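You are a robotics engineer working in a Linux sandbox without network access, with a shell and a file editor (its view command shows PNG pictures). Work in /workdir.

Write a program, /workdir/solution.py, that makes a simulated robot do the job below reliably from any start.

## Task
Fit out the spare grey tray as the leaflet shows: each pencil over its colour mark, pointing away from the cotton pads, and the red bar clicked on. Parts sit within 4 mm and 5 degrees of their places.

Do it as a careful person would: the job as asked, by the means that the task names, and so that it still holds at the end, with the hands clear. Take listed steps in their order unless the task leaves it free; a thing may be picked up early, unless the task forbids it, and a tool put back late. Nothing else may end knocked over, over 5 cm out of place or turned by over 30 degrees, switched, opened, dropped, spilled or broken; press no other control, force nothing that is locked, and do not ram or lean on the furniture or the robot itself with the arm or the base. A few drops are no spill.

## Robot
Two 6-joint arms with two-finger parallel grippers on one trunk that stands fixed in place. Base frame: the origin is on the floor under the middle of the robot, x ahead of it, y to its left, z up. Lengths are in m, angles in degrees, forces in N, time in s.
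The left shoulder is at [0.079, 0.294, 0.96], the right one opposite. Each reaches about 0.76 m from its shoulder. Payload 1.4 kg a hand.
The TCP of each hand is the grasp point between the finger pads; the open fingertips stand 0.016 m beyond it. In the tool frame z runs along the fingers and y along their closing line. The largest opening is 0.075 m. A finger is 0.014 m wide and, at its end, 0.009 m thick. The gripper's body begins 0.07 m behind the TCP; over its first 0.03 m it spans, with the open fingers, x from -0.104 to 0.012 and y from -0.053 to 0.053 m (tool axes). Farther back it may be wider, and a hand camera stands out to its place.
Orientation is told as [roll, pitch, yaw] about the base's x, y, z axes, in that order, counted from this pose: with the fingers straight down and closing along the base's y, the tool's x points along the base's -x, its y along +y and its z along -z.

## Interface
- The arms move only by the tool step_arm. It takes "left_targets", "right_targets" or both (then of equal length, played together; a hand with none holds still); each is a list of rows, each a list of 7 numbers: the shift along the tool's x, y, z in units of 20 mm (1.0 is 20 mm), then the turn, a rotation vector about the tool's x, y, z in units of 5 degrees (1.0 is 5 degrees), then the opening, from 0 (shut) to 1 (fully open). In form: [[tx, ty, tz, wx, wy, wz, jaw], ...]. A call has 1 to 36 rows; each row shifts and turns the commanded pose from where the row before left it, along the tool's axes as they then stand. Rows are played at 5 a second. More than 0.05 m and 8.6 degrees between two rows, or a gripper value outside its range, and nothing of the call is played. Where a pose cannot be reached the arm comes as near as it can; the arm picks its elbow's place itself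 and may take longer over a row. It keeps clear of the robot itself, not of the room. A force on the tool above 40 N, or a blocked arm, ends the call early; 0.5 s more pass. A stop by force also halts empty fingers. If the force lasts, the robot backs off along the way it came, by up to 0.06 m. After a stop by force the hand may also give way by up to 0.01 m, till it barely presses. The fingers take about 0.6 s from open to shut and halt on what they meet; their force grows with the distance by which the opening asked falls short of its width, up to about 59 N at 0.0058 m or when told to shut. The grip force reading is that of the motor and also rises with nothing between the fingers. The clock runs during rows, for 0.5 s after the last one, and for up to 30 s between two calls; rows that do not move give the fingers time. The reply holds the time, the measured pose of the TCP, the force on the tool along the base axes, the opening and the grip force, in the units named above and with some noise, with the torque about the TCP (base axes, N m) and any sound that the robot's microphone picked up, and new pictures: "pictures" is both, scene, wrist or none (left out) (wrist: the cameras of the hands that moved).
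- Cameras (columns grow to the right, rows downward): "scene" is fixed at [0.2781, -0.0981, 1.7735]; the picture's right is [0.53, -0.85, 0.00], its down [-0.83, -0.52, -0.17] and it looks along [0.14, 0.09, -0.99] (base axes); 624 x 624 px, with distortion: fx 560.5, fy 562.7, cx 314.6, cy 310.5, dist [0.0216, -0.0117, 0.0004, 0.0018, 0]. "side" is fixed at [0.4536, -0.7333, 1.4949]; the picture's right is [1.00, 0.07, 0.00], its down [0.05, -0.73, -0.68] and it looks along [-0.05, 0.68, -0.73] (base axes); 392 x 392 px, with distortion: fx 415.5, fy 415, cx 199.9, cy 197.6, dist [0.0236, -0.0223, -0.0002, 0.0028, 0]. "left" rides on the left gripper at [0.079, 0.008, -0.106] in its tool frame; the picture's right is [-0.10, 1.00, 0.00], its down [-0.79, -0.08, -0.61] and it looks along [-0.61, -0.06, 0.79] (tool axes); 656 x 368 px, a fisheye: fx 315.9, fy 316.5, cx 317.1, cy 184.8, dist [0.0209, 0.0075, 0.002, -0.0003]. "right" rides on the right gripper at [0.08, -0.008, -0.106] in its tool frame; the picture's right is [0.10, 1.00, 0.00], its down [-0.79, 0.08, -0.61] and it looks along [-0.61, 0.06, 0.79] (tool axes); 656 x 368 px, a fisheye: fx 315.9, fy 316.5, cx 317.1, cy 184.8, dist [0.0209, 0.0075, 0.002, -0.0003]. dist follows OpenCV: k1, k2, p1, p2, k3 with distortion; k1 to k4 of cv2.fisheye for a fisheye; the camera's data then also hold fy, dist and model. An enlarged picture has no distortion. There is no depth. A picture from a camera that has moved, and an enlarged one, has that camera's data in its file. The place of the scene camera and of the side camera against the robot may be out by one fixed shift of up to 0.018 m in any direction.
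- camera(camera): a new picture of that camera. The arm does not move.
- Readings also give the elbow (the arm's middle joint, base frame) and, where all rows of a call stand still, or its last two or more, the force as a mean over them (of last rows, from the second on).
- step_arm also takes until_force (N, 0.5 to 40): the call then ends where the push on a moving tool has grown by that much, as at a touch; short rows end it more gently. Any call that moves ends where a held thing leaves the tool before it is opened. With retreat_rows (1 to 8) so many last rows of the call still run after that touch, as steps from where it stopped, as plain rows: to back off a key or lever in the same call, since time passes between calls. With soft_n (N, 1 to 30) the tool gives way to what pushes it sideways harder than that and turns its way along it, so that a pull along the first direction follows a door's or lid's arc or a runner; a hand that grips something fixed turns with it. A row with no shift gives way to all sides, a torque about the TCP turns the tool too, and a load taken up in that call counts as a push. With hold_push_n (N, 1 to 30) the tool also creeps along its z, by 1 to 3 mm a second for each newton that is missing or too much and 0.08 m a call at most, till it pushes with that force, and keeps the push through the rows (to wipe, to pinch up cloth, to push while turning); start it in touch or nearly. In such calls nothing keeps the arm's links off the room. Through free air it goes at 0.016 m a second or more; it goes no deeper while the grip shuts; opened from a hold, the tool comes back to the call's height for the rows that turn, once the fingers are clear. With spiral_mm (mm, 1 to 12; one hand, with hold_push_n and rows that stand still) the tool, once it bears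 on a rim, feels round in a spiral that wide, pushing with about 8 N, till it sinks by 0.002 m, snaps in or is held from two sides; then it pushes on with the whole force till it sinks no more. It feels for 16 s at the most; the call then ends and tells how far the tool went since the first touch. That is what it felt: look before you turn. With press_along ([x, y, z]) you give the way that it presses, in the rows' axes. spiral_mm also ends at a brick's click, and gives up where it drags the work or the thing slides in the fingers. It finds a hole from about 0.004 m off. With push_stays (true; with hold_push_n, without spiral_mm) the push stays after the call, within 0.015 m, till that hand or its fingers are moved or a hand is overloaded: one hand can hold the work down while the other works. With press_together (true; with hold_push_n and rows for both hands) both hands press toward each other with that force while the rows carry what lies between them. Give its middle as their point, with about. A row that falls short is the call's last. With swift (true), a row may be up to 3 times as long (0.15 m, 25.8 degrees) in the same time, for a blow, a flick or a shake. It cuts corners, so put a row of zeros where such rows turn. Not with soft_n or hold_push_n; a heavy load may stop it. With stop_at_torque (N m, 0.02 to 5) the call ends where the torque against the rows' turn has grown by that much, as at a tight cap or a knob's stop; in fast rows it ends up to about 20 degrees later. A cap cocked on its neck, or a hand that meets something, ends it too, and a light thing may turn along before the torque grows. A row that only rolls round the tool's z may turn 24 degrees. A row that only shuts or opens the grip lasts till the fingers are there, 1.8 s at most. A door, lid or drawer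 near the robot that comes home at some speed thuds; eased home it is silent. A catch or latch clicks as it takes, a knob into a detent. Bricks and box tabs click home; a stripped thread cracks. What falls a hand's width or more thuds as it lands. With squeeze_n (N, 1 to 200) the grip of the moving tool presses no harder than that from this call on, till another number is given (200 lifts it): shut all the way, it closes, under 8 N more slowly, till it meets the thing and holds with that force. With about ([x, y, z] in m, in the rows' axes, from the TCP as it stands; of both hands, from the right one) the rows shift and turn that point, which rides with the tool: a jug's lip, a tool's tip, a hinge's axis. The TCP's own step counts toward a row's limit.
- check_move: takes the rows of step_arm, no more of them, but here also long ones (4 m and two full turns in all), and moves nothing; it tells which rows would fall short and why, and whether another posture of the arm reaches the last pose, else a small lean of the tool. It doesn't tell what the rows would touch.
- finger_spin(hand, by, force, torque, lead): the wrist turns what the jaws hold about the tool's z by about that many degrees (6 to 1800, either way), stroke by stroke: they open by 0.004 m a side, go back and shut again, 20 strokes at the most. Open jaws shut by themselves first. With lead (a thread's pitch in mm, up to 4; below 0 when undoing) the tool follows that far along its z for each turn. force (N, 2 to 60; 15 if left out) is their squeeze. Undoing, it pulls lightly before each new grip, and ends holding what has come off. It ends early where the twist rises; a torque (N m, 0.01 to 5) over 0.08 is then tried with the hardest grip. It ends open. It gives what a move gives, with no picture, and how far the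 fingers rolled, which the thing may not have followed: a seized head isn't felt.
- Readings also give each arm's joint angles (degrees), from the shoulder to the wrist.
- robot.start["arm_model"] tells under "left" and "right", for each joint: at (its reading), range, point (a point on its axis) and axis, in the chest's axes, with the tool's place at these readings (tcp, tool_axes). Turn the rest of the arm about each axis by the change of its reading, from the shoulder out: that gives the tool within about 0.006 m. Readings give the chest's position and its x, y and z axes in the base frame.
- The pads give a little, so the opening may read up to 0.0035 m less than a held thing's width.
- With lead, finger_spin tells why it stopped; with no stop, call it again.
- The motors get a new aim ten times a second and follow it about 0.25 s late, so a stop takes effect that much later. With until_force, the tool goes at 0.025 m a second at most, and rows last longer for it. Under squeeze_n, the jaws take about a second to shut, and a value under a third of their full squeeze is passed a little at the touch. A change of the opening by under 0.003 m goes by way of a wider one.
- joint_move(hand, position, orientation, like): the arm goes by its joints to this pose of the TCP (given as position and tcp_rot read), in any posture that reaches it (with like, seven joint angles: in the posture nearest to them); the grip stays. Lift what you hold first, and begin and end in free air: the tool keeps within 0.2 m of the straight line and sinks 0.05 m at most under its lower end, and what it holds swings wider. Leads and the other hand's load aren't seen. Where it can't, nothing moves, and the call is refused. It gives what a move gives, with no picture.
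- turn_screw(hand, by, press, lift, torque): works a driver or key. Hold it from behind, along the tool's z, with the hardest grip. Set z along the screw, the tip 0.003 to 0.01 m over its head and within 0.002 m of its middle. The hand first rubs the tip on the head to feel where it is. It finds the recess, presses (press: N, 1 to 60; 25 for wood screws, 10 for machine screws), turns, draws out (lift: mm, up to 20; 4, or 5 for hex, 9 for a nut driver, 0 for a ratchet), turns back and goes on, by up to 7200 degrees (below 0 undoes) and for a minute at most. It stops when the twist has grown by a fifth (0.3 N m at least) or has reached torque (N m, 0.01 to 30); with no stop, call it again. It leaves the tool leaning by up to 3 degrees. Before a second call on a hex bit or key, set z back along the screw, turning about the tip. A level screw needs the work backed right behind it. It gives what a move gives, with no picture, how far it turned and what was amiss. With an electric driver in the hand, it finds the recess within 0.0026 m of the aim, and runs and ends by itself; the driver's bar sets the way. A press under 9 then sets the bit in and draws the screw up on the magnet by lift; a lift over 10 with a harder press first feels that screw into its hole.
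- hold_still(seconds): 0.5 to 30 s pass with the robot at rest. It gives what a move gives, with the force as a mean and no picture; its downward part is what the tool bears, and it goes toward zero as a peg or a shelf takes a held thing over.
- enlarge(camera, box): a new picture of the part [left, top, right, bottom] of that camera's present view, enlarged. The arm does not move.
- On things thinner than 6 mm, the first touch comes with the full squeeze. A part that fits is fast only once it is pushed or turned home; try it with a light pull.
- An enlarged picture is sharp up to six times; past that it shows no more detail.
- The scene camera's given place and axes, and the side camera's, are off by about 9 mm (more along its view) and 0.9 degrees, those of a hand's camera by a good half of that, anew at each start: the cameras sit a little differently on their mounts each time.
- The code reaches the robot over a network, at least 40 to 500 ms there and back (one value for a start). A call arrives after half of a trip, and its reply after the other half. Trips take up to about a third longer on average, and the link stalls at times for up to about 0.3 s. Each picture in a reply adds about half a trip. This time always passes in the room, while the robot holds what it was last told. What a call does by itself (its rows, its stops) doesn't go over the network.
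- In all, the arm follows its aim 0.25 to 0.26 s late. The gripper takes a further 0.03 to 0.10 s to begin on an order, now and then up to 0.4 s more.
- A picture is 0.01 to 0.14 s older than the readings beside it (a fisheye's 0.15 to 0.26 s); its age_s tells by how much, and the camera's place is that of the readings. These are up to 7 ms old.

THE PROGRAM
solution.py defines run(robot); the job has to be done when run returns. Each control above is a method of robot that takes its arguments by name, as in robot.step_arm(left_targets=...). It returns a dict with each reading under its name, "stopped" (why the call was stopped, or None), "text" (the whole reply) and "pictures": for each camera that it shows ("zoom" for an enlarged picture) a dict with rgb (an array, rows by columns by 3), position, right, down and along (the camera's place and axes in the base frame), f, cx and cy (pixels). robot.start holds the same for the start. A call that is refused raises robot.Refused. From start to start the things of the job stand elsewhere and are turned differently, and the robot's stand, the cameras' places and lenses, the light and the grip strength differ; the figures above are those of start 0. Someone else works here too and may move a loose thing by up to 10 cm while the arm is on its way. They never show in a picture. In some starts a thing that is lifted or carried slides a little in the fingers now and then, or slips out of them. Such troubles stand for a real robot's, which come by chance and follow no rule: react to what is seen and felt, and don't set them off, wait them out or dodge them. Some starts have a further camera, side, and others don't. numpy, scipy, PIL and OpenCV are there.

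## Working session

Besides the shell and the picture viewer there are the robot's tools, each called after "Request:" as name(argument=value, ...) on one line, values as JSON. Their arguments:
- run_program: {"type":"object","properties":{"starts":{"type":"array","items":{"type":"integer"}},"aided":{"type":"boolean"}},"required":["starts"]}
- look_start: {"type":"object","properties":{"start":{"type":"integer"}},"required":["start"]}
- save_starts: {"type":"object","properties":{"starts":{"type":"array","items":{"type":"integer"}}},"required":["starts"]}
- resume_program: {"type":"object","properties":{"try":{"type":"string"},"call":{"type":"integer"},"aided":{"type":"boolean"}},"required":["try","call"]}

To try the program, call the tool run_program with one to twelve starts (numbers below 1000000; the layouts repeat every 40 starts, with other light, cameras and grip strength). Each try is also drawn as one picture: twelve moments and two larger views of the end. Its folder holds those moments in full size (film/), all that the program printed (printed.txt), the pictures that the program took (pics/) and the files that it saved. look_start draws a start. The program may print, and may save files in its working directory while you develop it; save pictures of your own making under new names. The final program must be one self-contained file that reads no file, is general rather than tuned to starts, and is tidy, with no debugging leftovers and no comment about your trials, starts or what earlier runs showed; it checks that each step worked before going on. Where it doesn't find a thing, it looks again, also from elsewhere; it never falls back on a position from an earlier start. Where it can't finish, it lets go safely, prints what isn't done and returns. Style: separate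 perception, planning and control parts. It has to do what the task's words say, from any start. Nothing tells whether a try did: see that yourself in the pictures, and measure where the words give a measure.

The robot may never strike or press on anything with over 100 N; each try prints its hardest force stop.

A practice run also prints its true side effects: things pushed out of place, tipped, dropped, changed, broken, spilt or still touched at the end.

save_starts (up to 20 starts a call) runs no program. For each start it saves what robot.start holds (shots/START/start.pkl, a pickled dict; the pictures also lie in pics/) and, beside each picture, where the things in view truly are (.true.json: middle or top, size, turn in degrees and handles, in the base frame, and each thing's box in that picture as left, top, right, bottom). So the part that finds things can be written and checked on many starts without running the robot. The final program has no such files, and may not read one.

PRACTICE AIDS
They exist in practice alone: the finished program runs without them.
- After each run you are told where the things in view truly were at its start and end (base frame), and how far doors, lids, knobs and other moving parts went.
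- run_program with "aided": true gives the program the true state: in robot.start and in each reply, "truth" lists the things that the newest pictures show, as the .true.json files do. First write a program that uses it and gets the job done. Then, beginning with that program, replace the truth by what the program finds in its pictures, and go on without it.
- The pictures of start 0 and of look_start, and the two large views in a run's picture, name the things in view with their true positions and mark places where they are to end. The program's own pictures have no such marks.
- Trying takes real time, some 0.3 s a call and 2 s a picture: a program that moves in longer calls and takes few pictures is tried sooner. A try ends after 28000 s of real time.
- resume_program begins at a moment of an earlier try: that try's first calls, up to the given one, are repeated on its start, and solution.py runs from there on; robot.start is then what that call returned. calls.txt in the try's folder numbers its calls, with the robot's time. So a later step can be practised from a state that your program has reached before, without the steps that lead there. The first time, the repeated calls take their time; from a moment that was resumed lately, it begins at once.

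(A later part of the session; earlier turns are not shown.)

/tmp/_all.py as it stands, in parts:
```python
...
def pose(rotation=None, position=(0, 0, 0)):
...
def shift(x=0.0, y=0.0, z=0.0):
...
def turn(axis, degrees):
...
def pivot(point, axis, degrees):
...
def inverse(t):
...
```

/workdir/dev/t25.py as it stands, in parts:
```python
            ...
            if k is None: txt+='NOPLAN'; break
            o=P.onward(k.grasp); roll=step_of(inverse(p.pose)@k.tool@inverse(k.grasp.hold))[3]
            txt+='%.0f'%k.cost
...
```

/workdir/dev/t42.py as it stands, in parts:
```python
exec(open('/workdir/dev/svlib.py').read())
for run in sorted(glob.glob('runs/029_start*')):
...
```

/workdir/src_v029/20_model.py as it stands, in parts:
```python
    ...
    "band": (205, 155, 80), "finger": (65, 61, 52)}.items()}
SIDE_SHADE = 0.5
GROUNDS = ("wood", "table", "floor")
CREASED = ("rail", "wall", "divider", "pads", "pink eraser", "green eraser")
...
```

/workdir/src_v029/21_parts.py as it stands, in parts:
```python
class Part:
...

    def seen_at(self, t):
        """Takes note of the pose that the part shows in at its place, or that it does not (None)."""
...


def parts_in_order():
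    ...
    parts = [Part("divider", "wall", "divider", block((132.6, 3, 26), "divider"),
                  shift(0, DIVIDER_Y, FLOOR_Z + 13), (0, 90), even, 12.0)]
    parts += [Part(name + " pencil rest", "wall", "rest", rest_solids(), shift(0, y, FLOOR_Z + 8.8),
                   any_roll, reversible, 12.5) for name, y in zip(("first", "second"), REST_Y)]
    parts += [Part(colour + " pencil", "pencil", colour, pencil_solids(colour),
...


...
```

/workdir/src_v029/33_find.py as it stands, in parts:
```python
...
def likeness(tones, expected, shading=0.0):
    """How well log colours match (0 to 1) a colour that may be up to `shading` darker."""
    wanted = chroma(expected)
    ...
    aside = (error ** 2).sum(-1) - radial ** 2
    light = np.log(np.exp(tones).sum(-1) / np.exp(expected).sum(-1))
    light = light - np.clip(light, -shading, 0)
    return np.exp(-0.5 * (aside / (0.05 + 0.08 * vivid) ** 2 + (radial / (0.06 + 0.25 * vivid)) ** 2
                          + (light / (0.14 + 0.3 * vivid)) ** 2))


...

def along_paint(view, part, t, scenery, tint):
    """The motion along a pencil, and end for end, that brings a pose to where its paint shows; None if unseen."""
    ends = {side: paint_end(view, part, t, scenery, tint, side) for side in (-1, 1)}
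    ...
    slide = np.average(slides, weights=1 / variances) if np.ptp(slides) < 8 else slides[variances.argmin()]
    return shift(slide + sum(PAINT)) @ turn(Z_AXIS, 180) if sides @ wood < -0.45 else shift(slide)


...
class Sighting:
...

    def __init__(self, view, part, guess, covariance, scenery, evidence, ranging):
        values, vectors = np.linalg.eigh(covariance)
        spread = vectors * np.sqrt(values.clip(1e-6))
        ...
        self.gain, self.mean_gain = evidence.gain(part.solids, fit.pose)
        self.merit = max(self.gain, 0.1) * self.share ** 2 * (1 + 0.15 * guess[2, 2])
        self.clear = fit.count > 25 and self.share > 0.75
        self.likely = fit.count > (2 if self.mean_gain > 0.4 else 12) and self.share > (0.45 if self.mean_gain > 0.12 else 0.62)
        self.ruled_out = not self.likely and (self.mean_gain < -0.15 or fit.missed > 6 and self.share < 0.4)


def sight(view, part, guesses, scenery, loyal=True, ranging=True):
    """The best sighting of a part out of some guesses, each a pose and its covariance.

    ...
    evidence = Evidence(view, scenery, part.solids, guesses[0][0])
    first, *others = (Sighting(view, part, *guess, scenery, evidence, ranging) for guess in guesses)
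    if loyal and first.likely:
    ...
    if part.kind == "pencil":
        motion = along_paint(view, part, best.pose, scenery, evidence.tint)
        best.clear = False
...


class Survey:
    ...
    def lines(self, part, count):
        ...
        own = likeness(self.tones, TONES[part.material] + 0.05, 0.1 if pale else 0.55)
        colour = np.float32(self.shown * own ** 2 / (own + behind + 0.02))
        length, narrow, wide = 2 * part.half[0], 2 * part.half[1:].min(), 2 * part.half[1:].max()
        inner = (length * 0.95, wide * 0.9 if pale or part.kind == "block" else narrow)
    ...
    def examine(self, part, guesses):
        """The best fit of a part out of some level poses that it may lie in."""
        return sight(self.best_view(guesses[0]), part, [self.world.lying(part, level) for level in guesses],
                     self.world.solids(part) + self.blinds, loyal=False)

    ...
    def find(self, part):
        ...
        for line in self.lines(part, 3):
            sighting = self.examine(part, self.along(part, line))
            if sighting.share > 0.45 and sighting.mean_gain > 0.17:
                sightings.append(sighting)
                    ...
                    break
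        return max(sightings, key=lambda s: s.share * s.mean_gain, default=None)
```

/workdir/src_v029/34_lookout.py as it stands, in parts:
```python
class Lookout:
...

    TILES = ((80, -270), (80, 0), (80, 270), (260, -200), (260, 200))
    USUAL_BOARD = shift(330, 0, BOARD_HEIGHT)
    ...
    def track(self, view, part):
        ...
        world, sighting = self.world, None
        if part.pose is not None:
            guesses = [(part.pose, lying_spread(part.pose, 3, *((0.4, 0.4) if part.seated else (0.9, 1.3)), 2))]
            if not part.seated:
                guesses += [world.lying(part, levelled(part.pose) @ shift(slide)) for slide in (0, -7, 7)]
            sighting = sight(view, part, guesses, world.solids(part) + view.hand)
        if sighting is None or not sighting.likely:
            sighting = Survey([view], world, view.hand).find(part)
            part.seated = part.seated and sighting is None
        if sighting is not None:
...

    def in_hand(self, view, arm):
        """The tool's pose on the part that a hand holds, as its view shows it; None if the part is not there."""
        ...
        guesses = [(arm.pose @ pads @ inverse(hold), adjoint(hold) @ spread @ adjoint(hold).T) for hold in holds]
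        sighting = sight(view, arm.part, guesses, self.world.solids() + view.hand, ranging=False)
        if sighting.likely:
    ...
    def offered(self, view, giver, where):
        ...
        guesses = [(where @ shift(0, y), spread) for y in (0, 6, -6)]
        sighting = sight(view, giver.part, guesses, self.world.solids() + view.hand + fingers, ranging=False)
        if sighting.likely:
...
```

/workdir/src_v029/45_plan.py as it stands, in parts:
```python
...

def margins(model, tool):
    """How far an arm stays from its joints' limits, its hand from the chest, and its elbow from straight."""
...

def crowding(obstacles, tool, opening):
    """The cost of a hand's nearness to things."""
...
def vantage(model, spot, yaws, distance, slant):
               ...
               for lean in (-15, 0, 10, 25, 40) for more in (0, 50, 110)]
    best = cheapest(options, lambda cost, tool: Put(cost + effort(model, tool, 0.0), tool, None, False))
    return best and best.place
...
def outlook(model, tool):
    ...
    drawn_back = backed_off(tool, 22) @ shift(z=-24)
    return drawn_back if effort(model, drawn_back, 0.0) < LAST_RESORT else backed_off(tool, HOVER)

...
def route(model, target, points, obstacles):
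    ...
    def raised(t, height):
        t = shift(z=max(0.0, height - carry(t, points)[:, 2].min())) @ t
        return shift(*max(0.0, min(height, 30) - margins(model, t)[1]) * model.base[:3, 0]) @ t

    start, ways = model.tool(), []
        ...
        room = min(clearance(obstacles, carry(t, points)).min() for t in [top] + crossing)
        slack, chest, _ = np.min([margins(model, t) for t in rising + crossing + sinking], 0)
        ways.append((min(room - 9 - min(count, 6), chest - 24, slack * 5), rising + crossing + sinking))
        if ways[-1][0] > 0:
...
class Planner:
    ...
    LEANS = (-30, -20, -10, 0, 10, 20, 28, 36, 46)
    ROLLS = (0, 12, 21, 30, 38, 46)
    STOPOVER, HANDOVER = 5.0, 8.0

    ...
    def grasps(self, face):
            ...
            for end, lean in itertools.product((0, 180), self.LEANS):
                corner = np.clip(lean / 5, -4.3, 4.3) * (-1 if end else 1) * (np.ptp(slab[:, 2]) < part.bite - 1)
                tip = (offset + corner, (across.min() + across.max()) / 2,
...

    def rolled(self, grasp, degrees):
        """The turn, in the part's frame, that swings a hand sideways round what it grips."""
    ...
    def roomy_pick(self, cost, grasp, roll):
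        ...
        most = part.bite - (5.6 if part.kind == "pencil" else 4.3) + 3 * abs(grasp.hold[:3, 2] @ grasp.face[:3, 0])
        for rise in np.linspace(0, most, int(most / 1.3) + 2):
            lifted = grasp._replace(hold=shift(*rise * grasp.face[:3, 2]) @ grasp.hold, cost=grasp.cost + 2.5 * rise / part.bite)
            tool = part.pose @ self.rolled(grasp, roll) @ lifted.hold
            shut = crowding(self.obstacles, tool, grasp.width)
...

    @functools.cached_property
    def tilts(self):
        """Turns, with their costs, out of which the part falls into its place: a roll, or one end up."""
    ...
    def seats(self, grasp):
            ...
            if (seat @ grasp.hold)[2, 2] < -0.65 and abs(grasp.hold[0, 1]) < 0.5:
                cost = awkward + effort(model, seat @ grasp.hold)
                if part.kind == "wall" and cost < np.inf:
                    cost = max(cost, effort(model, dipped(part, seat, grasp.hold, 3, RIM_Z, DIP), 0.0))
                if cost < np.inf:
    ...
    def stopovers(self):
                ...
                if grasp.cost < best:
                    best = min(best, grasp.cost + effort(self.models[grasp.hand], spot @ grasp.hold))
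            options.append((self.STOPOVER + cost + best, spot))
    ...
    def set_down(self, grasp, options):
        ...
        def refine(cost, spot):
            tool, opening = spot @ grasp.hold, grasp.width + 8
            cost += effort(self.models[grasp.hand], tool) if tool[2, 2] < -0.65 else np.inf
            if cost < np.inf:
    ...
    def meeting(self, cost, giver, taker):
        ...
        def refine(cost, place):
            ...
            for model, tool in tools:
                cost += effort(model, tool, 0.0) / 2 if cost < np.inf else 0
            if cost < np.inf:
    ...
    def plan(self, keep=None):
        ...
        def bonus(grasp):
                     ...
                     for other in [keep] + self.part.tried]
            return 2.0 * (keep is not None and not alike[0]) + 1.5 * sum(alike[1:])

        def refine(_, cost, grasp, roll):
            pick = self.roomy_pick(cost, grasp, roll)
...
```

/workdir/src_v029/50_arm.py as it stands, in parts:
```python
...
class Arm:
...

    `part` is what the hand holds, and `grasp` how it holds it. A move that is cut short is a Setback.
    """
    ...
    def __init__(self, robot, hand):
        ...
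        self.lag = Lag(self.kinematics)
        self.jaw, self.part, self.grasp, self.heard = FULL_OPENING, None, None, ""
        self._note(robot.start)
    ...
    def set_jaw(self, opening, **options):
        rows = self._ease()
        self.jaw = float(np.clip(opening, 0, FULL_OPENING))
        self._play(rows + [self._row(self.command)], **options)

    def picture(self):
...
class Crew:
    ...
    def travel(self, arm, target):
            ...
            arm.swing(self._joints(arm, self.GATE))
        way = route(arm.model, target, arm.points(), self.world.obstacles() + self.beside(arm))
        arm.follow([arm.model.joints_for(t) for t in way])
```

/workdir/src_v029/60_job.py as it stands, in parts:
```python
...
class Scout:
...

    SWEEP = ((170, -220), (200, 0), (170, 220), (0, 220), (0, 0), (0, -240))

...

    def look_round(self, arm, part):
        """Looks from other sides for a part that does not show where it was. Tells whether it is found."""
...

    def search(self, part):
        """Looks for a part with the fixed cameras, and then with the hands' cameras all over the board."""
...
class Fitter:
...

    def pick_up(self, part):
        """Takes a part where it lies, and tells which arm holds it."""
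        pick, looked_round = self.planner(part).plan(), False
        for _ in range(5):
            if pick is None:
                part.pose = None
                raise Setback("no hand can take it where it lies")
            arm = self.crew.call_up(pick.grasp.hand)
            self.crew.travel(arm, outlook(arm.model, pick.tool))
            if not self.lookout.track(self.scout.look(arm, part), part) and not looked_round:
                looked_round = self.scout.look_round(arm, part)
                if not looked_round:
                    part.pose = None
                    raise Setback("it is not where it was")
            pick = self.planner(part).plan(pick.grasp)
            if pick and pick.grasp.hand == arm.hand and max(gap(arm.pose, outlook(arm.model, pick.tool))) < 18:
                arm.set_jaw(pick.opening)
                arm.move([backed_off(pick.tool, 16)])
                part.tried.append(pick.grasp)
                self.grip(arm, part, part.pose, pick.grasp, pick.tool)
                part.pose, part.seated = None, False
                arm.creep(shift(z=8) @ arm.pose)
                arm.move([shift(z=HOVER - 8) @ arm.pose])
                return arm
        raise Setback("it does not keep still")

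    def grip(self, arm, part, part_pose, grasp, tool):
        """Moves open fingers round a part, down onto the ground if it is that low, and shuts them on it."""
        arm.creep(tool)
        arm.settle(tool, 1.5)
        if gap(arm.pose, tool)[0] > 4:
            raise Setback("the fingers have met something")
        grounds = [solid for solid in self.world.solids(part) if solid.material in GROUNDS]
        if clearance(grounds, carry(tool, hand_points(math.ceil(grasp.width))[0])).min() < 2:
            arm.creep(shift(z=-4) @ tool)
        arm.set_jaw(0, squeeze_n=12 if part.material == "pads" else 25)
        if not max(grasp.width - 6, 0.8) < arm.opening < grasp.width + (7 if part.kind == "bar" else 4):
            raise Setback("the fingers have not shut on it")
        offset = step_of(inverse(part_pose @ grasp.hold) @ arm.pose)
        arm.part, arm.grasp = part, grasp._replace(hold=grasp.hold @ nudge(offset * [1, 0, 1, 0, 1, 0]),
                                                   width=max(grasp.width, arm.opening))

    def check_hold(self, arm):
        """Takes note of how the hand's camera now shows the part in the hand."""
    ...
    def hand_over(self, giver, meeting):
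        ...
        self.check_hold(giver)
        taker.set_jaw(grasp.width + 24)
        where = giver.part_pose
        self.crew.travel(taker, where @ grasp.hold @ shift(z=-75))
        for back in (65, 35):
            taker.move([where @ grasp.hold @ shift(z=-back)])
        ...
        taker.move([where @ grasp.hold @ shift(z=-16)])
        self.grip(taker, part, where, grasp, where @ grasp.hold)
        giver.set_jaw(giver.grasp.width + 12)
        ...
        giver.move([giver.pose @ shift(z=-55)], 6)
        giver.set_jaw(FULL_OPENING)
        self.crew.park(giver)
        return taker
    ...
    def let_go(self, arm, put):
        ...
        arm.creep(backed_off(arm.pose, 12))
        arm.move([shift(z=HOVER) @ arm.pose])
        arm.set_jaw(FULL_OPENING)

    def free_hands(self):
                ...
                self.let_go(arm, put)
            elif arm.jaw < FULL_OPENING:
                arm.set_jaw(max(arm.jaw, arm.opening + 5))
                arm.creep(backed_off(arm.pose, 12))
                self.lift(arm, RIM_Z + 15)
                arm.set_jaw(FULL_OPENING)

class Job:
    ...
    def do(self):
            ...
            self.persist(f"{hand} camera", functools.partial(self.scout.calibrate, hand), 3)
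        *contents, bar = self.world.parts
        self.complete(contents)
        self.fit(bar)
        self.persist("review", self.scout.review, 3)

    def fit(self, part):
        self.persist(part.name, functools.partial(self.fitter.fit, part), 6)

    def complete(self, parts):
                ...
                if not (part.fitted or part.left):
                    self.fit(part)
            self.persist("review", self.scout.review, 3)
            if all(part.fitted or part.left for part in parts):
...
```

```bash
cd /workdir; cat dev/ed.py; cat > /tmp/e1.py <<'E'
exec(open('dev/ed.py').read())
edit('src/45_plan.py',[
(('def margins(model, tool):','def crowding('),'''def chest_room(model, tool, points):
    """How far some points in a tool's frame stay from the chest."""
    based = model.in_base(tool)
    return clearance(CHEST, carry(based, points)).min() if based[0, 3] < 380 else np.inf


def margins(model, tool, points):
    """How far an arm stays from its joints' limits, its hand from the chest, and its elbow from straight."""
    joints = model.kinematics.solve(model.in_base(tool)) - model.state[2]
    slack = model.kinematics.slack(joints)
    return slack, chest_room(model, tool, points) if slack >= 0 else np.inf, joints[2]


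def effort(model, tool, opening, rise=HOVER):
    """The cost for an arm to hold its tool at a pose and straight above it."""
    worst, points = np.full(3, np.inf), np.vstack(hand_points(math.ceil(opening)))
    for height in {rise, 0.0}:
        worst = np.minimum(worst, margins(model, shift(z=height) @ tool, points))
        if worst[0] < 0.8 or worst[1] < 8:
            return np.inf
    marginal = worst[0] < 2.5 or worst[1] < 14
    return ((np.maximum([10, 40, 58] - worst, 0) / [5, 12, 16]) ** 2).sum() + LAST_RESORT * marginal


'''),
("cost + effort(model, tool, 0.0), tool, None, False","cost + effort(model, tool, 50, 0.0), tool, None, False"),
("if effort(model, drawn_back, 0.0) < LAST_RESORT","if effort(model, drawn_back, 50, 0.0) < LAST_RESORT"),
("min(height, 30) - margins(model, t)[1])","min(height, 30) - chest_room(model, t, points))"),
("np.min([margins(model, t) for t in","np.min([margins(model, t, points) for t in"),
("chest - 24, slack * 5","chest - 20, slack * 5"),
("    ROLLS = (0, 12, 21, 30, 38, 46)\n","    ROLLS, SKEWS = (0, 7, 13, 21, 30, 38, 46), (15, -15, 30, -30, 45, -45)\n"),
(('    def rolled(self, grasp, degrees):','        for rise in np.linspace(0, most'),'''    def swung(self, grasp, roll, skew):
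        """The part's pose once fingers have shut on it that are rolled round its length, and askew to it."""
        centre = carry(grasp.hold, (0, 0, FINGERTIP - 4))
        rolled = pivot(centre * (self.part.kind != "pencil"), grasp.face[:3, 0], roll)
        return self.part.pose @ pivot(centre, grasp.face[:3, 2], skew) @ rolled

    def free_to_turn(self, grasp, skew):
        """Tells whether the part meets nothing while fingers that are askew to it turn it their way."""
        rooms = [clearance(self.obstacles, carry(shift(z=1.5) @ self.swung(grasp, 0, angle), self.part.points)).min()
                 for angle in np.linspace(0, skew, 4)]
        return min(rooms) > min(rooms[0], 0) - 1

    def reachable_picks(self, skews):
        """Grasps that an arm reaches where the part lies, each with a cost and the hand's roll and skew."""
        part = self.part
        face = max((turn(X_AXIS, a) for a in (0, 90, 180, 270)), key=lambda f: (part.pose @ f)[2, 2])
        ease, steepest = {"pencil": (25, 46), "block": (10, 30)}.get(part.kind, (14, 38))
        in_tray = np.all(np.abs(part.pose[:2, 3]) < TRAY_HALF)
        faces = [face, face @ turn(Z_AXIS, 90)] if 2 * part.half[0] < FULL_OPENING - 10 else [face]
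        for grasp, skew in itertools.product(itertools.chain(*map(self.grasps, faces)), skews):
            for size in (size for size in self.ROLLS if size <= (21 if skew else steepest)):
                efforts = {roll: effort(self.models[grasp.hand], self.swung(grasp, roll, skew) @ grasp.hold,
                                        grasp.width + 12) for roll in {size, -size}}
                yield from ((grasp.cost + cost + (roll / ease) ** 2 + abs(skew) / 10, grasp, roll, skew)
                            for roll, cost in efforts.items() if cost < np.inf)
                if min(efforts.values()) < 0.3 and not in_tray:
                    break

    def roomy_pick(self, cost, grasp, roll, skew):
        """A pick with its depth and its opening fitted to what lies around; None if there is no room."""
        part, picks = self.part, []
        if skew and not self.free_to_turn(grasp, skew):
            return None
        itself = placed(part.solids, part.pose)
        span = (grasp.width + 14 * abs(math.sin(math.radians(skew)))) / math.cos(math.radians(skew))
        span += 8 * abs(math.sin(math.radians(roll))) * (part.kind != "pencil")
        most = part.bite - (5.6 if part.kind == "pencil" else 4.3) + 3 * abs(grasp.hold[:3, 2] @ grasp.face[:3, 0])
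'''),
("tool = part.pose @ self.rolled(grasp, roll) @ lifted.hold","tool = self.swung(grasp, roll, skew) @ lifted.hold"),
("cost = awkward + effort(model, seat @ grasp.hold)","cost = awkward + effort(model, seat @ grasp.hold, grasp.width + 7)"),
("RIM_Z, DIP), 0.0))","RIM_Z, DIP), grasp.width, 0.0))"),
("effort(self.models[grasp.hand], spot @ grasp.hold))","effort(self.models[grasp.hand], spot @ grasp.hold, grasp.width + 12))"),
("cost += effort(self.models[grasp.hand], tool) if","cost += effort(self.models[grasp.hand], tool, opening) if"),
("cost += effort(model, tool, 0.0) / 2","cost += effort(model, tool, 40, 0.0) / 2"),
(('        def refine(_, cost, grasp, roll):','@@END'),'''        def refine(_, cost, *approach):
            pick = self.roomy_pick(cost, *approach)
            onward = pick and pick.cost < np.inf and self.onward(pick.grasp)
            return pick._replace(cost=pick.cost + onward.cost) if onward else None

        part, picks = self.part, []
        detour = self.STOPOVER if part.pose[2, 2] > 0.7 else self.HANDOVER
        for skews in ((0,), self.SKEWS):
            options, rests = [], {}
            for cost, grasp, *swing in self.reachable_picks(skews):
                if id(grasp) not in rests:
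                    rests[id(grasp)] = min([detour] + [cost for cost, _ in self.seats(grasp)])
                options.append((cost + bonus(grasp) + rests[id(grasp)], cost + bonus(grasp), grasp, *swing))
            picks += filter(None, [cheapest(options, refine, 30 if part.kind == "block" else 8)])
            if part.seated or picks and picks[0].cost < detour + 2:
                break
        return min(picks, key=lambda pick: pick.cost, default=None)
'''),
("+ 1.5 * sum(alike[1:])","+ 2.5 * sum(alike[1:])"),
])
E
echo "@@END" >> src/45_plan.py; python /tmp/e1.py; sed -i '/^@@END$/d' src/45_plan.py; tail -5 src/45_plan.py
sed -i 's/roll=step_of(inverse(p.pose)@k.tool@inverse(k.grasp.hold))\[3\]/sw=step_of(inverse(k.grasp.face)@inverse(p.pose)@k.tool@inverse(k.grasp.hold)@k.grasp.face)/; s/txt+=.%.0f.%k.cost/txt+="%.0f"%k.cost+"r%.0f"%sw[3]*bool(abs(sw[3])>15 and p.kind!="pencil")+"k%.0f"%sw[5]*bool(abs(sw[5])>5)/' dev/t25.py
(python dev/t25.py 21 25 8 > /tmp/a.txt 2>&1 &  python dev/t25.py 26 12 14 > /tmp/b.txt 2>&1; wait; cat /tmp/a.txt /tmp/b.txt)
```

```text
def edit(p,pairs):
    p='/workdir/'+p; s=open(p).read()
    for a,b in pairs:
        if isinstance(a,tuple):
            i=s.index(a[0]); j=s.index(a[1],i) if a[1] else len(s); s=s[:i]+b+s[j:]
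        else:
            assert s.count(a)==1,(p,a,s.count(a)); s=s.replace(a,b)
    open(p,'w').write(s)
                options.append((cost + bonus(grasp) + rests[id(grasp)], cost + bonus(grasp), grasp, *swing))
            picks += filter(None, [cheapest(options, refine, 30 if part.kind == "block" else 8)])
            if part.seated or picks and picks[0].cost < detour + 2:
                break
        return min(picks, key=lambda pick: pick.cost, default=None)
21 [306. -45.] di2 fi17H se8k-15 pi3 pu2 bl2 tu2 gr2 ye2 or2 re3 co0 gr1 pi1 re6r-21k30 86s
25 [406. -95.] di2 fi12r38 seNOPLAN pi4 pu3 bl3 tu3 gr3 ye2 or2 re5 co0 gr2 pi1 re1 73s
8 [256.   5.] di4 fi2 se7r21 pi3 pu2 bl2 tu2 gr2 ye5 or4 re5 co21k45S0 gr8^5p-15 pi18^12p-15 re2 71s
26 [406. -95.] di2 fi14r21k15 se11r-38 pi4 pu3 bl3 tu3 gr3 ye2 or2 re5 co0 gr2 pi1 re1 63s
12 [356. -45.] di1 fi0 se7r21 pi3 pu2 bl2 tu2 gr2 ye2 or2 re3 co1 gr1 pi20H re0 55s
14 [256. -45.] di4 fi3 se4 pi3 pu2 bl2 tu2 gr2 ye5 or4 re5 co0 gr8^5p-15 pi9^5p15 re14H^2 93s
```

```bash
cd /workdir; cat > dev/t44.py <<'E'
exec(open('/workdir/dev/plib.py').read())
def f1(v): return '('+' '.join('%.0f'%x for x in v)+')'
for a in sys.argv[1:]:
    s,i=map(int,a.split(':'))
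    W,M,O=setup(s); p=W.parts[i]
    for q in W.parts[:i]: q.pose=q.goal
    print(s,p.name,O,f1(step_of(p.pose)))
    P=Planner(W,M,p); R=sorted(P.reachable_picks((0,)+P.SKEWS),key=lambda r:r[0]); best={}; n={}
    for c,g,roll,sk in R:
        key=(abs(roll),abs(sk),abs(g.face[0,0])<.5,g.hand)
        if n.get(key,0)>5: continue
        k=P.roomy_pick(c,g,roll,sk)
        if k and k.cost<np.inf:
            n[key]=n.get(key,0)+1; o=P.onward(k.grasp); t=k.cost+(o.cost if o else 99)
            if t<best.get(key,(999,))[0]: best[key]=(t,'%s roll %d skew %d %s c %.1f pick %.1f open %.0f tipz %.1f'%(desc(W,p,g),roll,sk,'LONG'*int(key[2]),c,k.cost,k.opening,carry(inverse(g.face)@k.grasp.hold,(0,0,16))[2]),o and (type(o).__name__,round(o.cost,1),getattr(o,'final','')))
    print(len(R),'reachable')
    for v in sorted(best.values(),key=lambda v:v[0])[:6]: print('  %.1f'%v[0],*v[1:])
E
python dev/t44.py 12:13 8:11 8:13 > /tmp/a.txt 2>&1 & python dev/t44.py 25:1 25:2 21:1 26:1 26:2; wait; cat /tmp/a.txt
```

```text
25 first pencil rest [406. -95. 748.] (293 4 1 0 0 -89)
139 reachable
  12.2 r off+15 lean-10 roll 38 skew 0  c 8.0 pick 12.2 open 17 tipz 0.7 ('Put', np.float64(0.0), True)
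  13.4 r off+0 lean+46 roll 21 skew -30  c 10.8 pick 13.4 open 34 tipz 6.9 ('Put', np.float64(0.0), True)
  13.4 r off+31 lean+28 roll 30 skew 0  c 9.9 pick 13.4 open 16 tipz 0.6 ('Put', np.float64(0.0), True)
  16.2 r off+0 lean+46 roll 13 skew -30  c 13.9 pick 16.2 open 33 tipz 5.7 ('Put', np.float64(0.0), True)
  19.9 r off+46 lean+46 roll 21 skew -15  c 12.1 pick 14.9 open 29 tipz 6.9 ('Put', np.float64(5.1), True)
25 second pencil rest [406. -95. 748.] (276 252 -1 74 59 54)
371 reachable
21 first pencil rest [306. -45. 748.] (282 230 -5 75 60 60)
1053 reachable
  16.6 l off-2 lean+10 roll -7 skew 0  c 1.3 pick 4.6 open 29 tipz -0.1 ('Handover', np.float64(12.0), '')
  19.1 l off-2 lean+10 roll -7 skew 15  c 2.9 pick 7.1 open 33 tipz -0.1 ('Handover', np.float64(12.0), '')
  22.7 l off+2 lean-10 roll 0 skew 15  c 6.5 pick 9.6 open 32 tipz -2.6 ('Handover', np.float64(13.2), '')
  26.0 l off-13 lean-10 roll 0 skew 30  c 6.8 pick 9.9 open 38 tipz -1.3 ('Handover', np.float64(16.2), '')
  107.5 l off+27 lean+20 roll -7 skew 30  c 4.8 pick 8.5 open 39 tipz 1.1 None
  108.7 l off+27 lean+20 roll 0 skew 45  c 6.7 pick 9.7 open 49 tipz -0.1 None
26 first pencil rest [406. -95. 748.] (263 139 1 -0 -0 -92)
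262 reachable
  14.1 l off+46 lean+36 roll 21 skew 15  c 8.8 pick 13.8 open 19 tipz 8.6 ('Put', np.float64(0.4), True)
26 second pencil rest [406. -95. 748.] (290 10 1 0 0 90)
155 reachable
  10.8 r off+15 lean-10 roll -38 skew 0  c 7.9 pick 10.8 open 27 tipz 5.7 ('Put', np.float64(0.0), True)
  12.3 r off+31 lean+28 roll -30 skew 0  c 8.7 pick 12.3 open 16 tipz 0.6 ('Put', np.float64(0.0), True)
  13.3 r off+31 lean+36 roll -21 skew -30  c 11.0 pick 13.3 open 28 tipz 1.1 ('Put', np.float64(0.0), True)
  13.5 r off+15 lean+46 roll -13 skew -30  c 11.1 pick 13.1 open 33 tipz 3.1 ('Put', np.float64(0.4), True)
  13.6 r off+15 lean+46 roll -21 skew -15  c 10.6 pick 13.1 open 29 tipz 6.9 ('Put', np.float64(0.4), True)
12 pink eraser [356. -45. 748.] (267 -69 3 -18 12 -64)
31 reachable
  19.6 r off+0 lean+0 roll -7 skew 0 LONG c 9.5 pick 10.3 open 73 tipz 3.8 ('Handover', np.float64(9.3), '')
  19.8 r off+0 lean+0 roll 13 skew -15 LONG c 10.5 pick 10.5 open 75 tipz 3.8 ('Handover', np.float64(9.3), '')
  20.2 r off+0 lean+0 roll 7 skew -15 LONG c 10.9 pick 10.9 open 75 tipz 3.8 ('Handover', np.float64(9.3), '')
  20.6 r off-15 lean+46 roll 21 skew 45  c 15.5 pick 16.6 open 66 tipz 3.8 ('Put', np.float64(4.0), True)
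  20.9 r off+0 lean+0 roll 13 skew -30 LONG c 11.5 pick 11.6 open 75 tipz 3.8 ('Handover', np.float64(9.3), '')
  21.1 r off+0 lean+0 roll -13 skew 0 LONG c 9.2 pick 11.8 open 73 tipz 8.1 ('Handover', np.float64(9.3), '')
8 cotton pads [256.   5. 748.] (-61 -313 11 6 7 -91)
56 reachable
  21.2 r off-15 lean-29 roll -13 skew 45  c 12.8 pick 16.0 open 75 tipz 11.4 ('Put', np.float64(5.2), False)
  23.9 r off+0 lean-29 roll -21 skew -45  c 15.4 pick 18.6 open 75 tipz 11.7 ('Put', np.float64(5.2), False)
  45.3 r off+0 lean+0 roll -30 skew 0  c 41.0 pick 45.1 open 54 tipz 4.6 ('Put', np.float64(0.2), True)
  47.1 r off-15 lean-20 roll -21 skew -30  c 41.1 pick 41.8 open 75 tipz 0.8 ('Put', np.float64(5.2), False)
8 pink eraser [256.   5. 748.] (12 -352 -1 0 0 16)
553 reachable
  17.6 r off-15 lean+0 roll 7 skew 0  c 2.3 pick 2.3 open 41 tipz 0.9 ('Put', np.float64(15.3), True)
  18.2 r off-15 lean+0 roll 7 skew 15  c 2.9 pick 2.9 open 45 tipz 0.9 ('Put', np.float64(15.3), True)
  18.4 r off-15 lean+0 roll 13 skew 0  c 3.1 pick 3.2 open 41 tipz 0.9 ('Put', np.float64(15.3), True)
  18.5 r off-15 lean-20 roll 0 skew 0  c 1.8 pick 1.8 open 40 tipz 2.3 ('Put', np.float64(16.7), True)
  18.9 r off+0 lean+0 roll 0 skew 0 LONG c 0.0 pick 0.0 open 72 tipz 0.9 ('Put', np.float64(18.9), False)
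  19.1 r off-15 lean+0 roll 0 skew 30  c 3.8 pick 3.8 open 51 tipz 0.9 ('Put', np.float64(15.3), True)
```

```bash
cd /workdir; cat > /tmp/e2.py <<'E'
exec(open('dev/ed.py').read())
edit('src/45_plan.py',[
('''def effort(model, tool, opening, rise=HOVER):''','''def off_chest(model, tool, points, room):
    """A tool's pose, moved ahead until some points in its frame have room before the chest."""
    return shift(*max(0.0, room - chest_room(model, tool, points)) * model.base[:3, 0]) @ tool


def effort(model, tool, opening, rise=HOVER):'''),
('''        t = shift(z=max(0.0, height - carry(t, points)[:, 2].min())) @ t
        return shift(*max(0.0, min(height, 30) - chest_room(model, t, points)) * model.base[:3, 0]) @ t
''','''        return off_chest(model, shift(z=max(0.0, height - carry(t, points)[:, 2].min())) @ t, points, min(height, 30))
'''),
(" * (np.ptp(slab[:, 2]) < part.bite - 1)"," * (part.kind != \"pencil\")"),
(('    def reachable_picks(self, skews):','    @functools.cached_property\n    def tilts'),'''    def swings(self, grasp, skews):
        """The rolls and skews, each with a cost, in which an arm reaches a grasp where the part lies."""
        part = self.part
        ease, steepest = {"pencil": (25, 46), "block": (11, 30)}.get(part.kind, (14, 38))
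        in_tray = np.all(np.abs(part.pose[:2, 3]) < TRAY_HALF)
        for skew in skews:
            for size in (size for size in self.ROLLS if size <= (21 if skew else steepest)):
                efforts = {roll: effort(self.models[grasp.hand], self.swung(grasp, roll, skew) @ grasp.hold,
                                        grasp.width + 12, 12.0) for roll in {size, -size}}
                yield from ((cost + (roll / ease) ** 2 + abs(skew) / 10, roll, skew)
                            for roll, cost in efforts.items() if cost < np.inf)
                if min(efforts.values()) < 0.3 and not in_tray:
                    break

    def roomy_pick(self, cost, grasp, roll, skew):
        """A pick with its depth and its opening fitted to what lies around; None if there is no room."""
        part, picks = self.part, []
        span = (grasp.width + 14 * abs(math.sin(math.radians(skew)))) / math.cos(math.radians(skew))
        span += 8 * abs(math.sin(math.radians(roll))) * (part.kind != "pencil")
        if span > FULL_OPENING - 6 or skew and not self.free_to_turn(grasp, skew):
            return None
        itself = placed(part.solids, part.pose)
        most = part.bite - (5.6 if part.kind == "pencil" else 4.3) + 3 * abs(grasp.hold[:3, 2] @ grasp.face[:3, 0])
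        for rise in np.linspace(0, most, int(most / 1.3) + 2):
            shallow = rise / part.bite + 6 * (rise / part.bite) ** 2
            lifted = grasp._replace(hold=shift(*rise * grasp.face[:3, 2]) @ grasp.hold, cost=grasp.cost + shallow)
            tool = self.swung(grasp, roll, skew) @ lifted.hold
            shut = crowding(self.obstacles, tool, grasp.width)
            for spare, tight in ((16, 0.0), (10, 0.6), (6, 2.0)) if shut < np.inf else ():
                opening = min(span + spare, FULL_OPENING)
                crowded = max(shut, crowding(self.obstacles + itself, tool, opening))
                picks.append(Pick(cost + shallow + tight + crowded, lifted, tool, opening))
                if crowded < shut + 0.3:
                    break
            if picks and shut < 0.4 and picks[-1].cost < np.inf:
                break
        return min(picks, key=lambda p: p.cost, default=None)

'''),
(('        part, picks = self.part, []\n        detour','            picks += filter'),'''        part, picks = self.part, []
        face = max((turn(X_AXIS, a) for a in (0, 90, 180, 270)), key=lambda f: (part.pose @ f)[2, 2])
        faces = [face, face @ turn(Z_AXIS, 90)] if 2 * part.half[0] < FULL_OPENING - 10 else [face]
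        detour = self.STOPOVER if part.pose[2, 2] > 0.7 else self.HANDOVER
        for skews in ((0,), self.SKEWS):
            options = []
            for grasp in itertools.chain(*map(self.grasps, faces)):
                swings, own = list(self.swings(grasp, skews)), grasp.cost + bonus(grasp)
                rest = min([detour] + [cost for cost, _ in self.seats(grasp)]) if swings else 0
                options += [(own + cost + rest, own + cost, grasp, *swing) for cost, *swing in swings]
'''),
])
edit('src/21_parts.py',[("(0, 90), even, 12.0)","(0, 90), even, 16.0)"),("any_roll, reversible, 12.5)","any_roll, reversible, 14.5)")])
edit('src/50_arm.py',[
('''    `part` is what the hand holds, and `grasp` how it holds it. A move''','''    `part` is what the hand holds, `grasp` how it holds it, and `idle` tells that the fingers stand
    wide open and clear of things. A move'''),
('''self.heard = FULL_OPENING, None, None, ""''','''self.heard, self.idle = FULL_OPENING, None, None, "", True'''),
('''        self.jaw = float(np.clip(opening, 0, FULL_OPENING))
        self._play(rows + [self._row(self.command)], **options)
''','''        self.jaw, self.idle = float(np.clip(opening, 0, FULL_OPENING)), False
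        self._play(rows + [self._row(self.command)], **options)

    def open_wide(self, *targets):
        """Opens the hand as far as the chest leaves room for, here and at some poses that it is to go to."""
        opening = next((opening for opening in (FULL_OPENING, 62, 50, 40) if all(
            chest_room(self.model, t, np.vstack(hand_points(int(opening)))) > 15 for t in (self.pose, *targets))), 30)
        if opening != self.jaw:
            self.set_jaw(opening)
        self.idle = True
'''),
('''        way = route(arm.model, target, arm.points(), self.world.obstacles() + self.beside(arm))
        arm.follow([arm.model.joints_for(t) for t in way])''','''        if arm.idle:
            arm.open_wide(target)
        way = route(arm.model, target, arm.points(), self.world.obstacles() + self.beside(arm))
        arm.follow([arm.model.joints_for(t) for t in way])
        if arm.idle:
            arm.open_wide()'''),
])
edit('src/33_find.py',[
('''    """How well log colours match (0 to 1) a colour that may be up to `shading` darker."""''','''    """How well log colours match (0 to 1) a colour that may be up to `shading` darker, or shine if it is dark."""'''),
('''    light = np.log(np.exp(tones).sum(-1) / np.exp(expected).sum(-1))
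    light = light - np.clip(light, -shading, 0)
''','''    level = np.log(np.exp(expected).sum(-1))
    light = np.log(np.exp(tones).sum(-1)) - level
    light = light - np.clip(light, -shading, np.maximum(SHEEN - level, 0))
'''),
("(1 + 0.15 * guess[2, 2])","(1 + 0.15 * guess[2, 2]) * (0.6 if guess[2, 2] < -0.5 else 1)"),
('''        self.likely = fit.count > (2 if self.mean_gain > 0.4 else 12) and self.share > (0.45 if self.mean_gain > 0.12 else 0.62)
''','''        self.likely = (fit.count > (2 if self.mean_gain > 0.4 else 12)
                       and self.share > (0.45 if self.mean_gain > 0.12 else 0.62 if self.mean_gain > -0.15 else 0.8))
'''),
('''        colour = np.float32(self.shown * own ** 2 / (own + behind + 0.02))
''','''        alike = np.array([s.material == part.material for s in solids] + [False])[index]
        colour = np.float32(self.shown * ~ndimage.binary_dilation(alike) * own ** 2 / (own + behind + 0.02))
'''),
('''            sighting = self.examine(part, self.along(part, line))
            if sighting.share > 0.45 and sighting.mean_gain > 0.17:''','''            sighting = self.examine(part, self.along(part, line))
            if sighting.share > 0.45 and sighting.mean_gain > (0.0 if sighting.share > 0.85 else 0.17):'''),
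("key=lambda s: s.share * s.mean_gain, default=None)","key=lambda s: s.share * (s.mean_gain + 0.1), default=None)"),
('''        """The best fit of a part out of some level poses that it may lie in."""
        return sight(self.best_view(guesses[0]), part, [self.world.lying(part, level) for level in guesses],
                     self.world.solids(part) + self.blinds, loyal=False)''','''        """The best fit of a part out of some level poses that it may lie in."""
        lying = [self.world.lying(part, level) for level in guesses] + part.homed(guesses[0])
        return sight(self.best_view(guesses[0]), part, lying, self.world.solids(part) + self.blinds, loyal=False)'''),
])
edit('src/20_model.py',[("SIDE_SHADE = 0.5\n","SIDE_SHADE, SHEEN = 0.5, math.log(240)\n")])
edit('src/21_parts.py',[('''    def seen_at(self, t):''','''    def homed(self, t):
        """The guess, if it is worth one, that a wall seen at about a pose has dropped into its slots."""
        offset = inverse(self.goal) @ t
        near = np.hypot(*offset[:2, 3]) < 25 and abs(offset[0, 0]) > 0.95
        return [(self.goal, lying_spread(self.goal, 1.5, 0.6, 1.0, 1.0))] if near and self.kind == "wall" else []

    def seen_at(self, t):''')])
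edit('src/34_lookout.py',[
("TILES = ((80, -270), (80, 0), (80, 270), (260, -200), (260, 200))","TILES = ((40, -280), (40, 0), (40, 280), (250, -260), (250, 0), (250, 260))"),
('''for slide in (0, -7, 7)]
''','''for slide in (0, -7, 7)]
                guesses += part.homed(part.pose)
'''),
('''    def in_hand(self, view, arm):''','''    def pin_down(self, views, part):
        """Takes note of how views from two sides show a part that may lie anyhow at about its pose."""
        world, line = self.world, shift(*part.pose[:3, 3]) @ turn(Z_AXIS, heading(part.pose[:3, 0]))
        rolls = part.rolls + ((45, -45) if part.kind in ("wall", "bar") else ())
        guesses = [part.pose] + [guess for guess, _ in part.homed(part.pose)]
        guesses += [world.resting(part, line @ turn(X_AXIS, roll)) for roll in rolls]
        scenes = [(view, world.solids(part) + view.hand) for view in views]
        scenes = [(view, scenery, Evidence(view, scenery, part.solids, part.pose)) for view, scenery in scenes]
        best = 0.0
        for guess in guesses:
            covariance, sightings = np.diag([4, 4, 5, 12 * (part.kind != "pencil"), 5, 4]) ** 2, []
            for view, scenery, evidence in scenes * 2:
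                sightings.append(Sighting(view, part, guess, covariance, scenery, evidence, True))
                guess, covariance = sightings[-1].pose, sightings[-1].doubt + covariance / 16
            first, second = sightings[-2:]
            if first.likely and second.likely and first.merit * second.merit > best:
                best, part.pose = first.merit * second.merit, part.upright(guess)

    def in_hand(self, view, arm):'''),
("sight(view, arm.part, guesses, self.world.solids() + view.hand, ranging=False)","sight(view, arm.part, guesses, self.world.solids() + view.hand, held=True)"),
("view.hand + fingers, ranging=False)","view.hand + fingers, held=True)"),
])
edit('src/33_find.py',[
('''def along_paint(view, part, t, scenery, tint):
    """The motion along a pencil, and end for end, that brings''','''def along_paint(view, part, t, scenery, tint, held):
    """The motion along a pencil, and end for end unless it is held, that brings'''),
(''' that brings a pose to where its paint shows; None if unseen."""''',''' that fits a pose to its paint; None if unseen."""'''),
("if sides @ wood < -0.45 else","if sides @ wood < -0.45 and not held else"),
("loyal=True, ranging=True):","loyal=True, held=False):"),
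("evidence, ranging) for guess in guesses)","evidence, not held) for guess in guesses)"),
("scenery, evidence.tint)","scenery, evidence.tint, held)"),
("scenery, evidence, ranging)\n    return best","scenery, evidence, not held)\n    return best"),
])
edit('src/60_job.py',[
(('    def look_round(self, arm, part):','    def search('),'''    def study(self, part):
        """Looks from two sides at a part that may lie anyhow. Tells whether it is found."""
        arm, spot = self.crew.call_up(self.side_of(part.pose[:3, 3])), part.pose[:3, 3]
        views = [self.look_from(arm, spot, [swing], 110, part, slant=20) for swing in (-45, 45)]
        found = any(self.lookout.track(view, part) for view in reversed(views))
        if found:
            self.lookout.pin_down(views, part)
        return found

    def side_of(self, spot):
        return "left" if carry(self.lookout.board, spot)[1] > 0 else "right"

'''),
('''            if part.pose is not None:
                return
        for x, y in self.SWEEP:
            in_base = carry(self.lookout.board, (x, y, 0))
            view = self.look_from(self.crew.call_up("left" if in_base[1] > 0 else "right"), (x, y, 0), [0], 150)
            if self.lookout.track(view, part):
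                return
''','''            if part.pose is not None and self.study(part):
                return
            self.crew.call_up()
        for spot in self.SWEEP:
            part.pose = None
            view = self.look_from(self.crew.call_up(self.side_of(spot)), spot, [0], 150)
            if self.lookout.track(view, part) and self.study(part):
                return
        part.pose = None
'''),
("SWEEP = ((170, -220), (200, 0), (170, 220), (0, 220), (0, 0), (0, -240))","SWEEP = ((170, -220, 0), (200, 0, 0), (170, 220, 0), (0, 220, 0), (0, 0, 0), (0, -240, 0))"),
(('    def pick_up(self, part):','    def check_hold('),'''    def pick_up(self, part):
        """Takes a part where it lies, and tells which arm holds it."""
        pick, studied = self.planner(part).plan(), False
        for _ in range(5):
            if pick is None:
                part.pose = None
                raise Setback("no hand can take it where it lies")
            arm = self.crew.call_up(pick.grasp.hand)
            self.crew.travel(arm, outlook(arm.model, pick.tool))
            if not self.lookout.track(self.scout.look(arm, part), part) and not studied:
                studied = self.scout.study(part)
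                if not studied:
                    part.pose = None
                    raise Setback("it is not where it was")
            pick = self.planner(part).plan(pick.grasp)
            if pick and pick.grasp.hand == arm.hand and max(gap(arm.pose, outlook(arm.model, pick.tool))) < 18:
                part.tried.append(pick.grasp)
                part.pose, part.seated = None, False
                arm.set_jaw(pick.opening)
                arm.move([backed_off(pick.tool, 16)])
                self.grip(arm, part, pick.grasp, pick.tool)
                arm.creep(shift(z=8) @ arm.pose)
                arm.move([off_chest(arm.model, shift(z=HOVER - 8) @ arm.pose, arm.points(), 20)])
                return arm
        raise Setback("it does not keep still")

    def grip(self, arm, part, grasp, tool):
        """Moves open fingers round a part, down onto the ground if it is that low, and shuts them on it."""
        arm.creep(tool)
        arm.settle(tool, 1.5)
        if gap(arm.pose, tool)[0] > 4:
            raise Setback("the fingers have met something")
        grounds = [solid for solid in self.world.solids(part) if solid.material in GROUNDS]
        if clearance(grounds, carry(tool, hand_points(math.ceil(grasp.width))[0])).min() < 2:
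            arm.creep(shift(z=-4) @ tool)
        arm.set_jaw(0, squeeze_n=12 if part.material == "pads" else 25)
        if not max(grasp.width - 6, 0.8) < arm.opening < grasp.width + (7 if part.kind == "bar" else 4):
            raise Setback("the fingers have not shut on it")
        offset = step_of(inverse(tool) @ arm.pose)
        arm.part, arm.grasp = part, grasp._replace(hold=grasp.hold @ nudge(offset * [1, 0, 1, 0, 1, 0]),
                                                   width=max(grasp.width, arm.opening))

'''),
('''        taker.set_jaw(grasp.width + 24)
        where = giver.part_pose
        self.crew.travel(taker, where @ grasp.hold @ shift(z=-75))
''','''        taker.set_jaw(grasp.width + 24)
        where = giver.part_pose
        self.crew.travel(taker, where @ grasp.hold @ shift(z=-75))
'''),
("self.grip(taker, part, where, grasp, where @ grasp.hold)","self.grip(taker, part, grasp, where @ grasp.hold)"),
("        giver.set_jaw(FULL_OPENING)\n","        giver.open_wide()\n"),
("        arm.move([shift(z=HOVER) @ arm.pose])\n        arm.set_jaw(FULL_OPENING)","        arm.move([off_chest(arm.model, shift(z=HOVER) @ arm.pose, arm.points(), 20)])\n        arm.open_wide()"),
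("            elif arm.jaw < FULL_OPENING:","            elif not arm.idle:"),
("                self.lift(arm, RIM_Z + 15)\n                arm.set_jaw(FULL_OPENING)","                self.lift(arm, RIM_Z + 15)\n                arm.open_wide()"),
('''        *contents, bar = self.world.parts
        self.complete(contents)
        self.fit(bar)
        self.persist("review", self.scout.review, 3)

    def fit(self, part):
        self.persist(part.name, functools.partial(self.fitter.fit, part), 6)
''','''        self.persist("red bar", self.close, 6)
        self.persist("review", self.scout.review, 3)

    def close(self):
        """Clicks the bar on, once all else is seen to be in its place."""
        *contents, bar = self.world.parts
        if bar.tried and bar.pose is None:
            self.scout.search(bar)
        self.complete(contents)
        self.fitter.fit(bar)
'''),
("                    self.fit(part)\n","                    self.persist(part.name, functools.partial(self.fitter.fit, part), 6)\n"),
])
E
python /tmp/e2.py && cat > dev/s3.py <<'E'
exec(open('/workdir/dev/svlib.py').read())
for run in sys.argv[1:]:
    R=load(run.replace('s','_start')); n=sum(x[0]=='enlarge' for x in R[:14]); Lookout.TILES=Lookout.TILES[:n]
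    L,W,S,T=survey_of(run); out=[]; t0=time.time()
    for part in reversed(W.parts):
        s=S.in_store(part); part.seated=s is not None; s=s or S.find(part); part.pose=s and part.upright(s.pose)
        c=[t for t in T if tname(t)==part.material]
        if s is None: out.append(part.name+' NONE'); continue
        if not c: continue
        t=min(c,key=lambda t:np.linalg.norm(t['at']-s.pose[:3,3])); e=t['at']-s.pose[:3,3]; tl=np.degrees(np.arccos(min(1,part.pose[2,2])))
        if part.material=='rest' or np.abs(e).max()>4: out.append('%s e%s tilt %.0f/%d sh%.2f g%.2f'%(part.name[:3],f1(e),tl,t['tilt'],s.share,s.mean_gain))
    print(run,' | '.join(out),flush=True)
E
python dev/s3.py 029s20 029s21 029s23 029s2 029s3 029s5 > /tmp/a.txt 2>&1 & python dev/s3.py 029s7 029s8 029s12 029s14 029s22 029s24; wait; cat /tmp/a.txt
```

```text
029s7 sec e(0.1 -0.1 0.3) tilt 0/0 sh0.86 g0.55 | fir e(0.1 -0.1 0.2) tilt 0/0 sh0.99 g0.42
029s8 sec e(0.5 -0.5 0.2) tilt 0/0 sh1.00 g0.83 | fir e(0.5 -0.4 0.3) tilt 0/0 sh1.00 g0.36
029s12 sec e(-5.6 -0.1 0.2) tilt 5/6 sh0.98 g0.46 | fir e(0.0 -0.0 0.2) tilt 0/0 sh1.00 g0.43
029s14 sec e(-0.0 0.0 0.2) tilt 0/0 sh1.00 g0.35 | fir e(-7.9 1.3 0.2) tilt 1/0 sh0.66 g0.31
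029s22 sec e(-9.4 -0.3 0.2) tilt 0/0 sh0.87 g0.45 | fir e(-7.5 0.9 0.2) tilt 0/0 sh0.94 g0.51
029s24 sec e(-4.9 -0.0 0.3) tilt 0/0 sh0.85 g0.43 | fir e(0.0 -0.1 0.2) tilt 0/0 sh1.00 g0.52
029s20 sec e(-3.6 -1.1 0.3) tilt 0/0 sh0.90 g0.49 | fir e(-4.7 0.5 0.9) tilt 6/6 sh0.95 g0.42
029s21 sec e(0.1 0.0 0.0) tilt 90/90 sh0.99 g0.79 | fir e(0.2 0.7 0.2) tilt 5/5 sh1.00 g0.64
029s23 cot e(1.7 -3.1 -8.4) tilt 66/7 sh0.90 g0.21 | sec e(0.6 -0.1 0.5) tilt 5/5 sh1.00 g0.53 | fir e(-0.3 -0.8 0.2) tilt 0/0 sh1.00 g0.61
029s2 sec e(1.4 -0.1 -3.4) tilt 90/90 sh1.00 g0.74 | fir e(-0.2 -0.1 0.3) tilt 0/0 sh1.00 g0.53
029s3 sec e(0.6 0.0 0.5) tilt 5/6 sh1.00 g0.65 | fir e(0.2 -0.1 0.2) tilt 0/0 sh0.69 g0.48
029s5 sec e(2.7 0.3 -4.3) tilt 90/90 sh0.99 g0.75 | fir e(0.5 -0.1 0.2) tilt 1/0 sh1.00 g0.55
```

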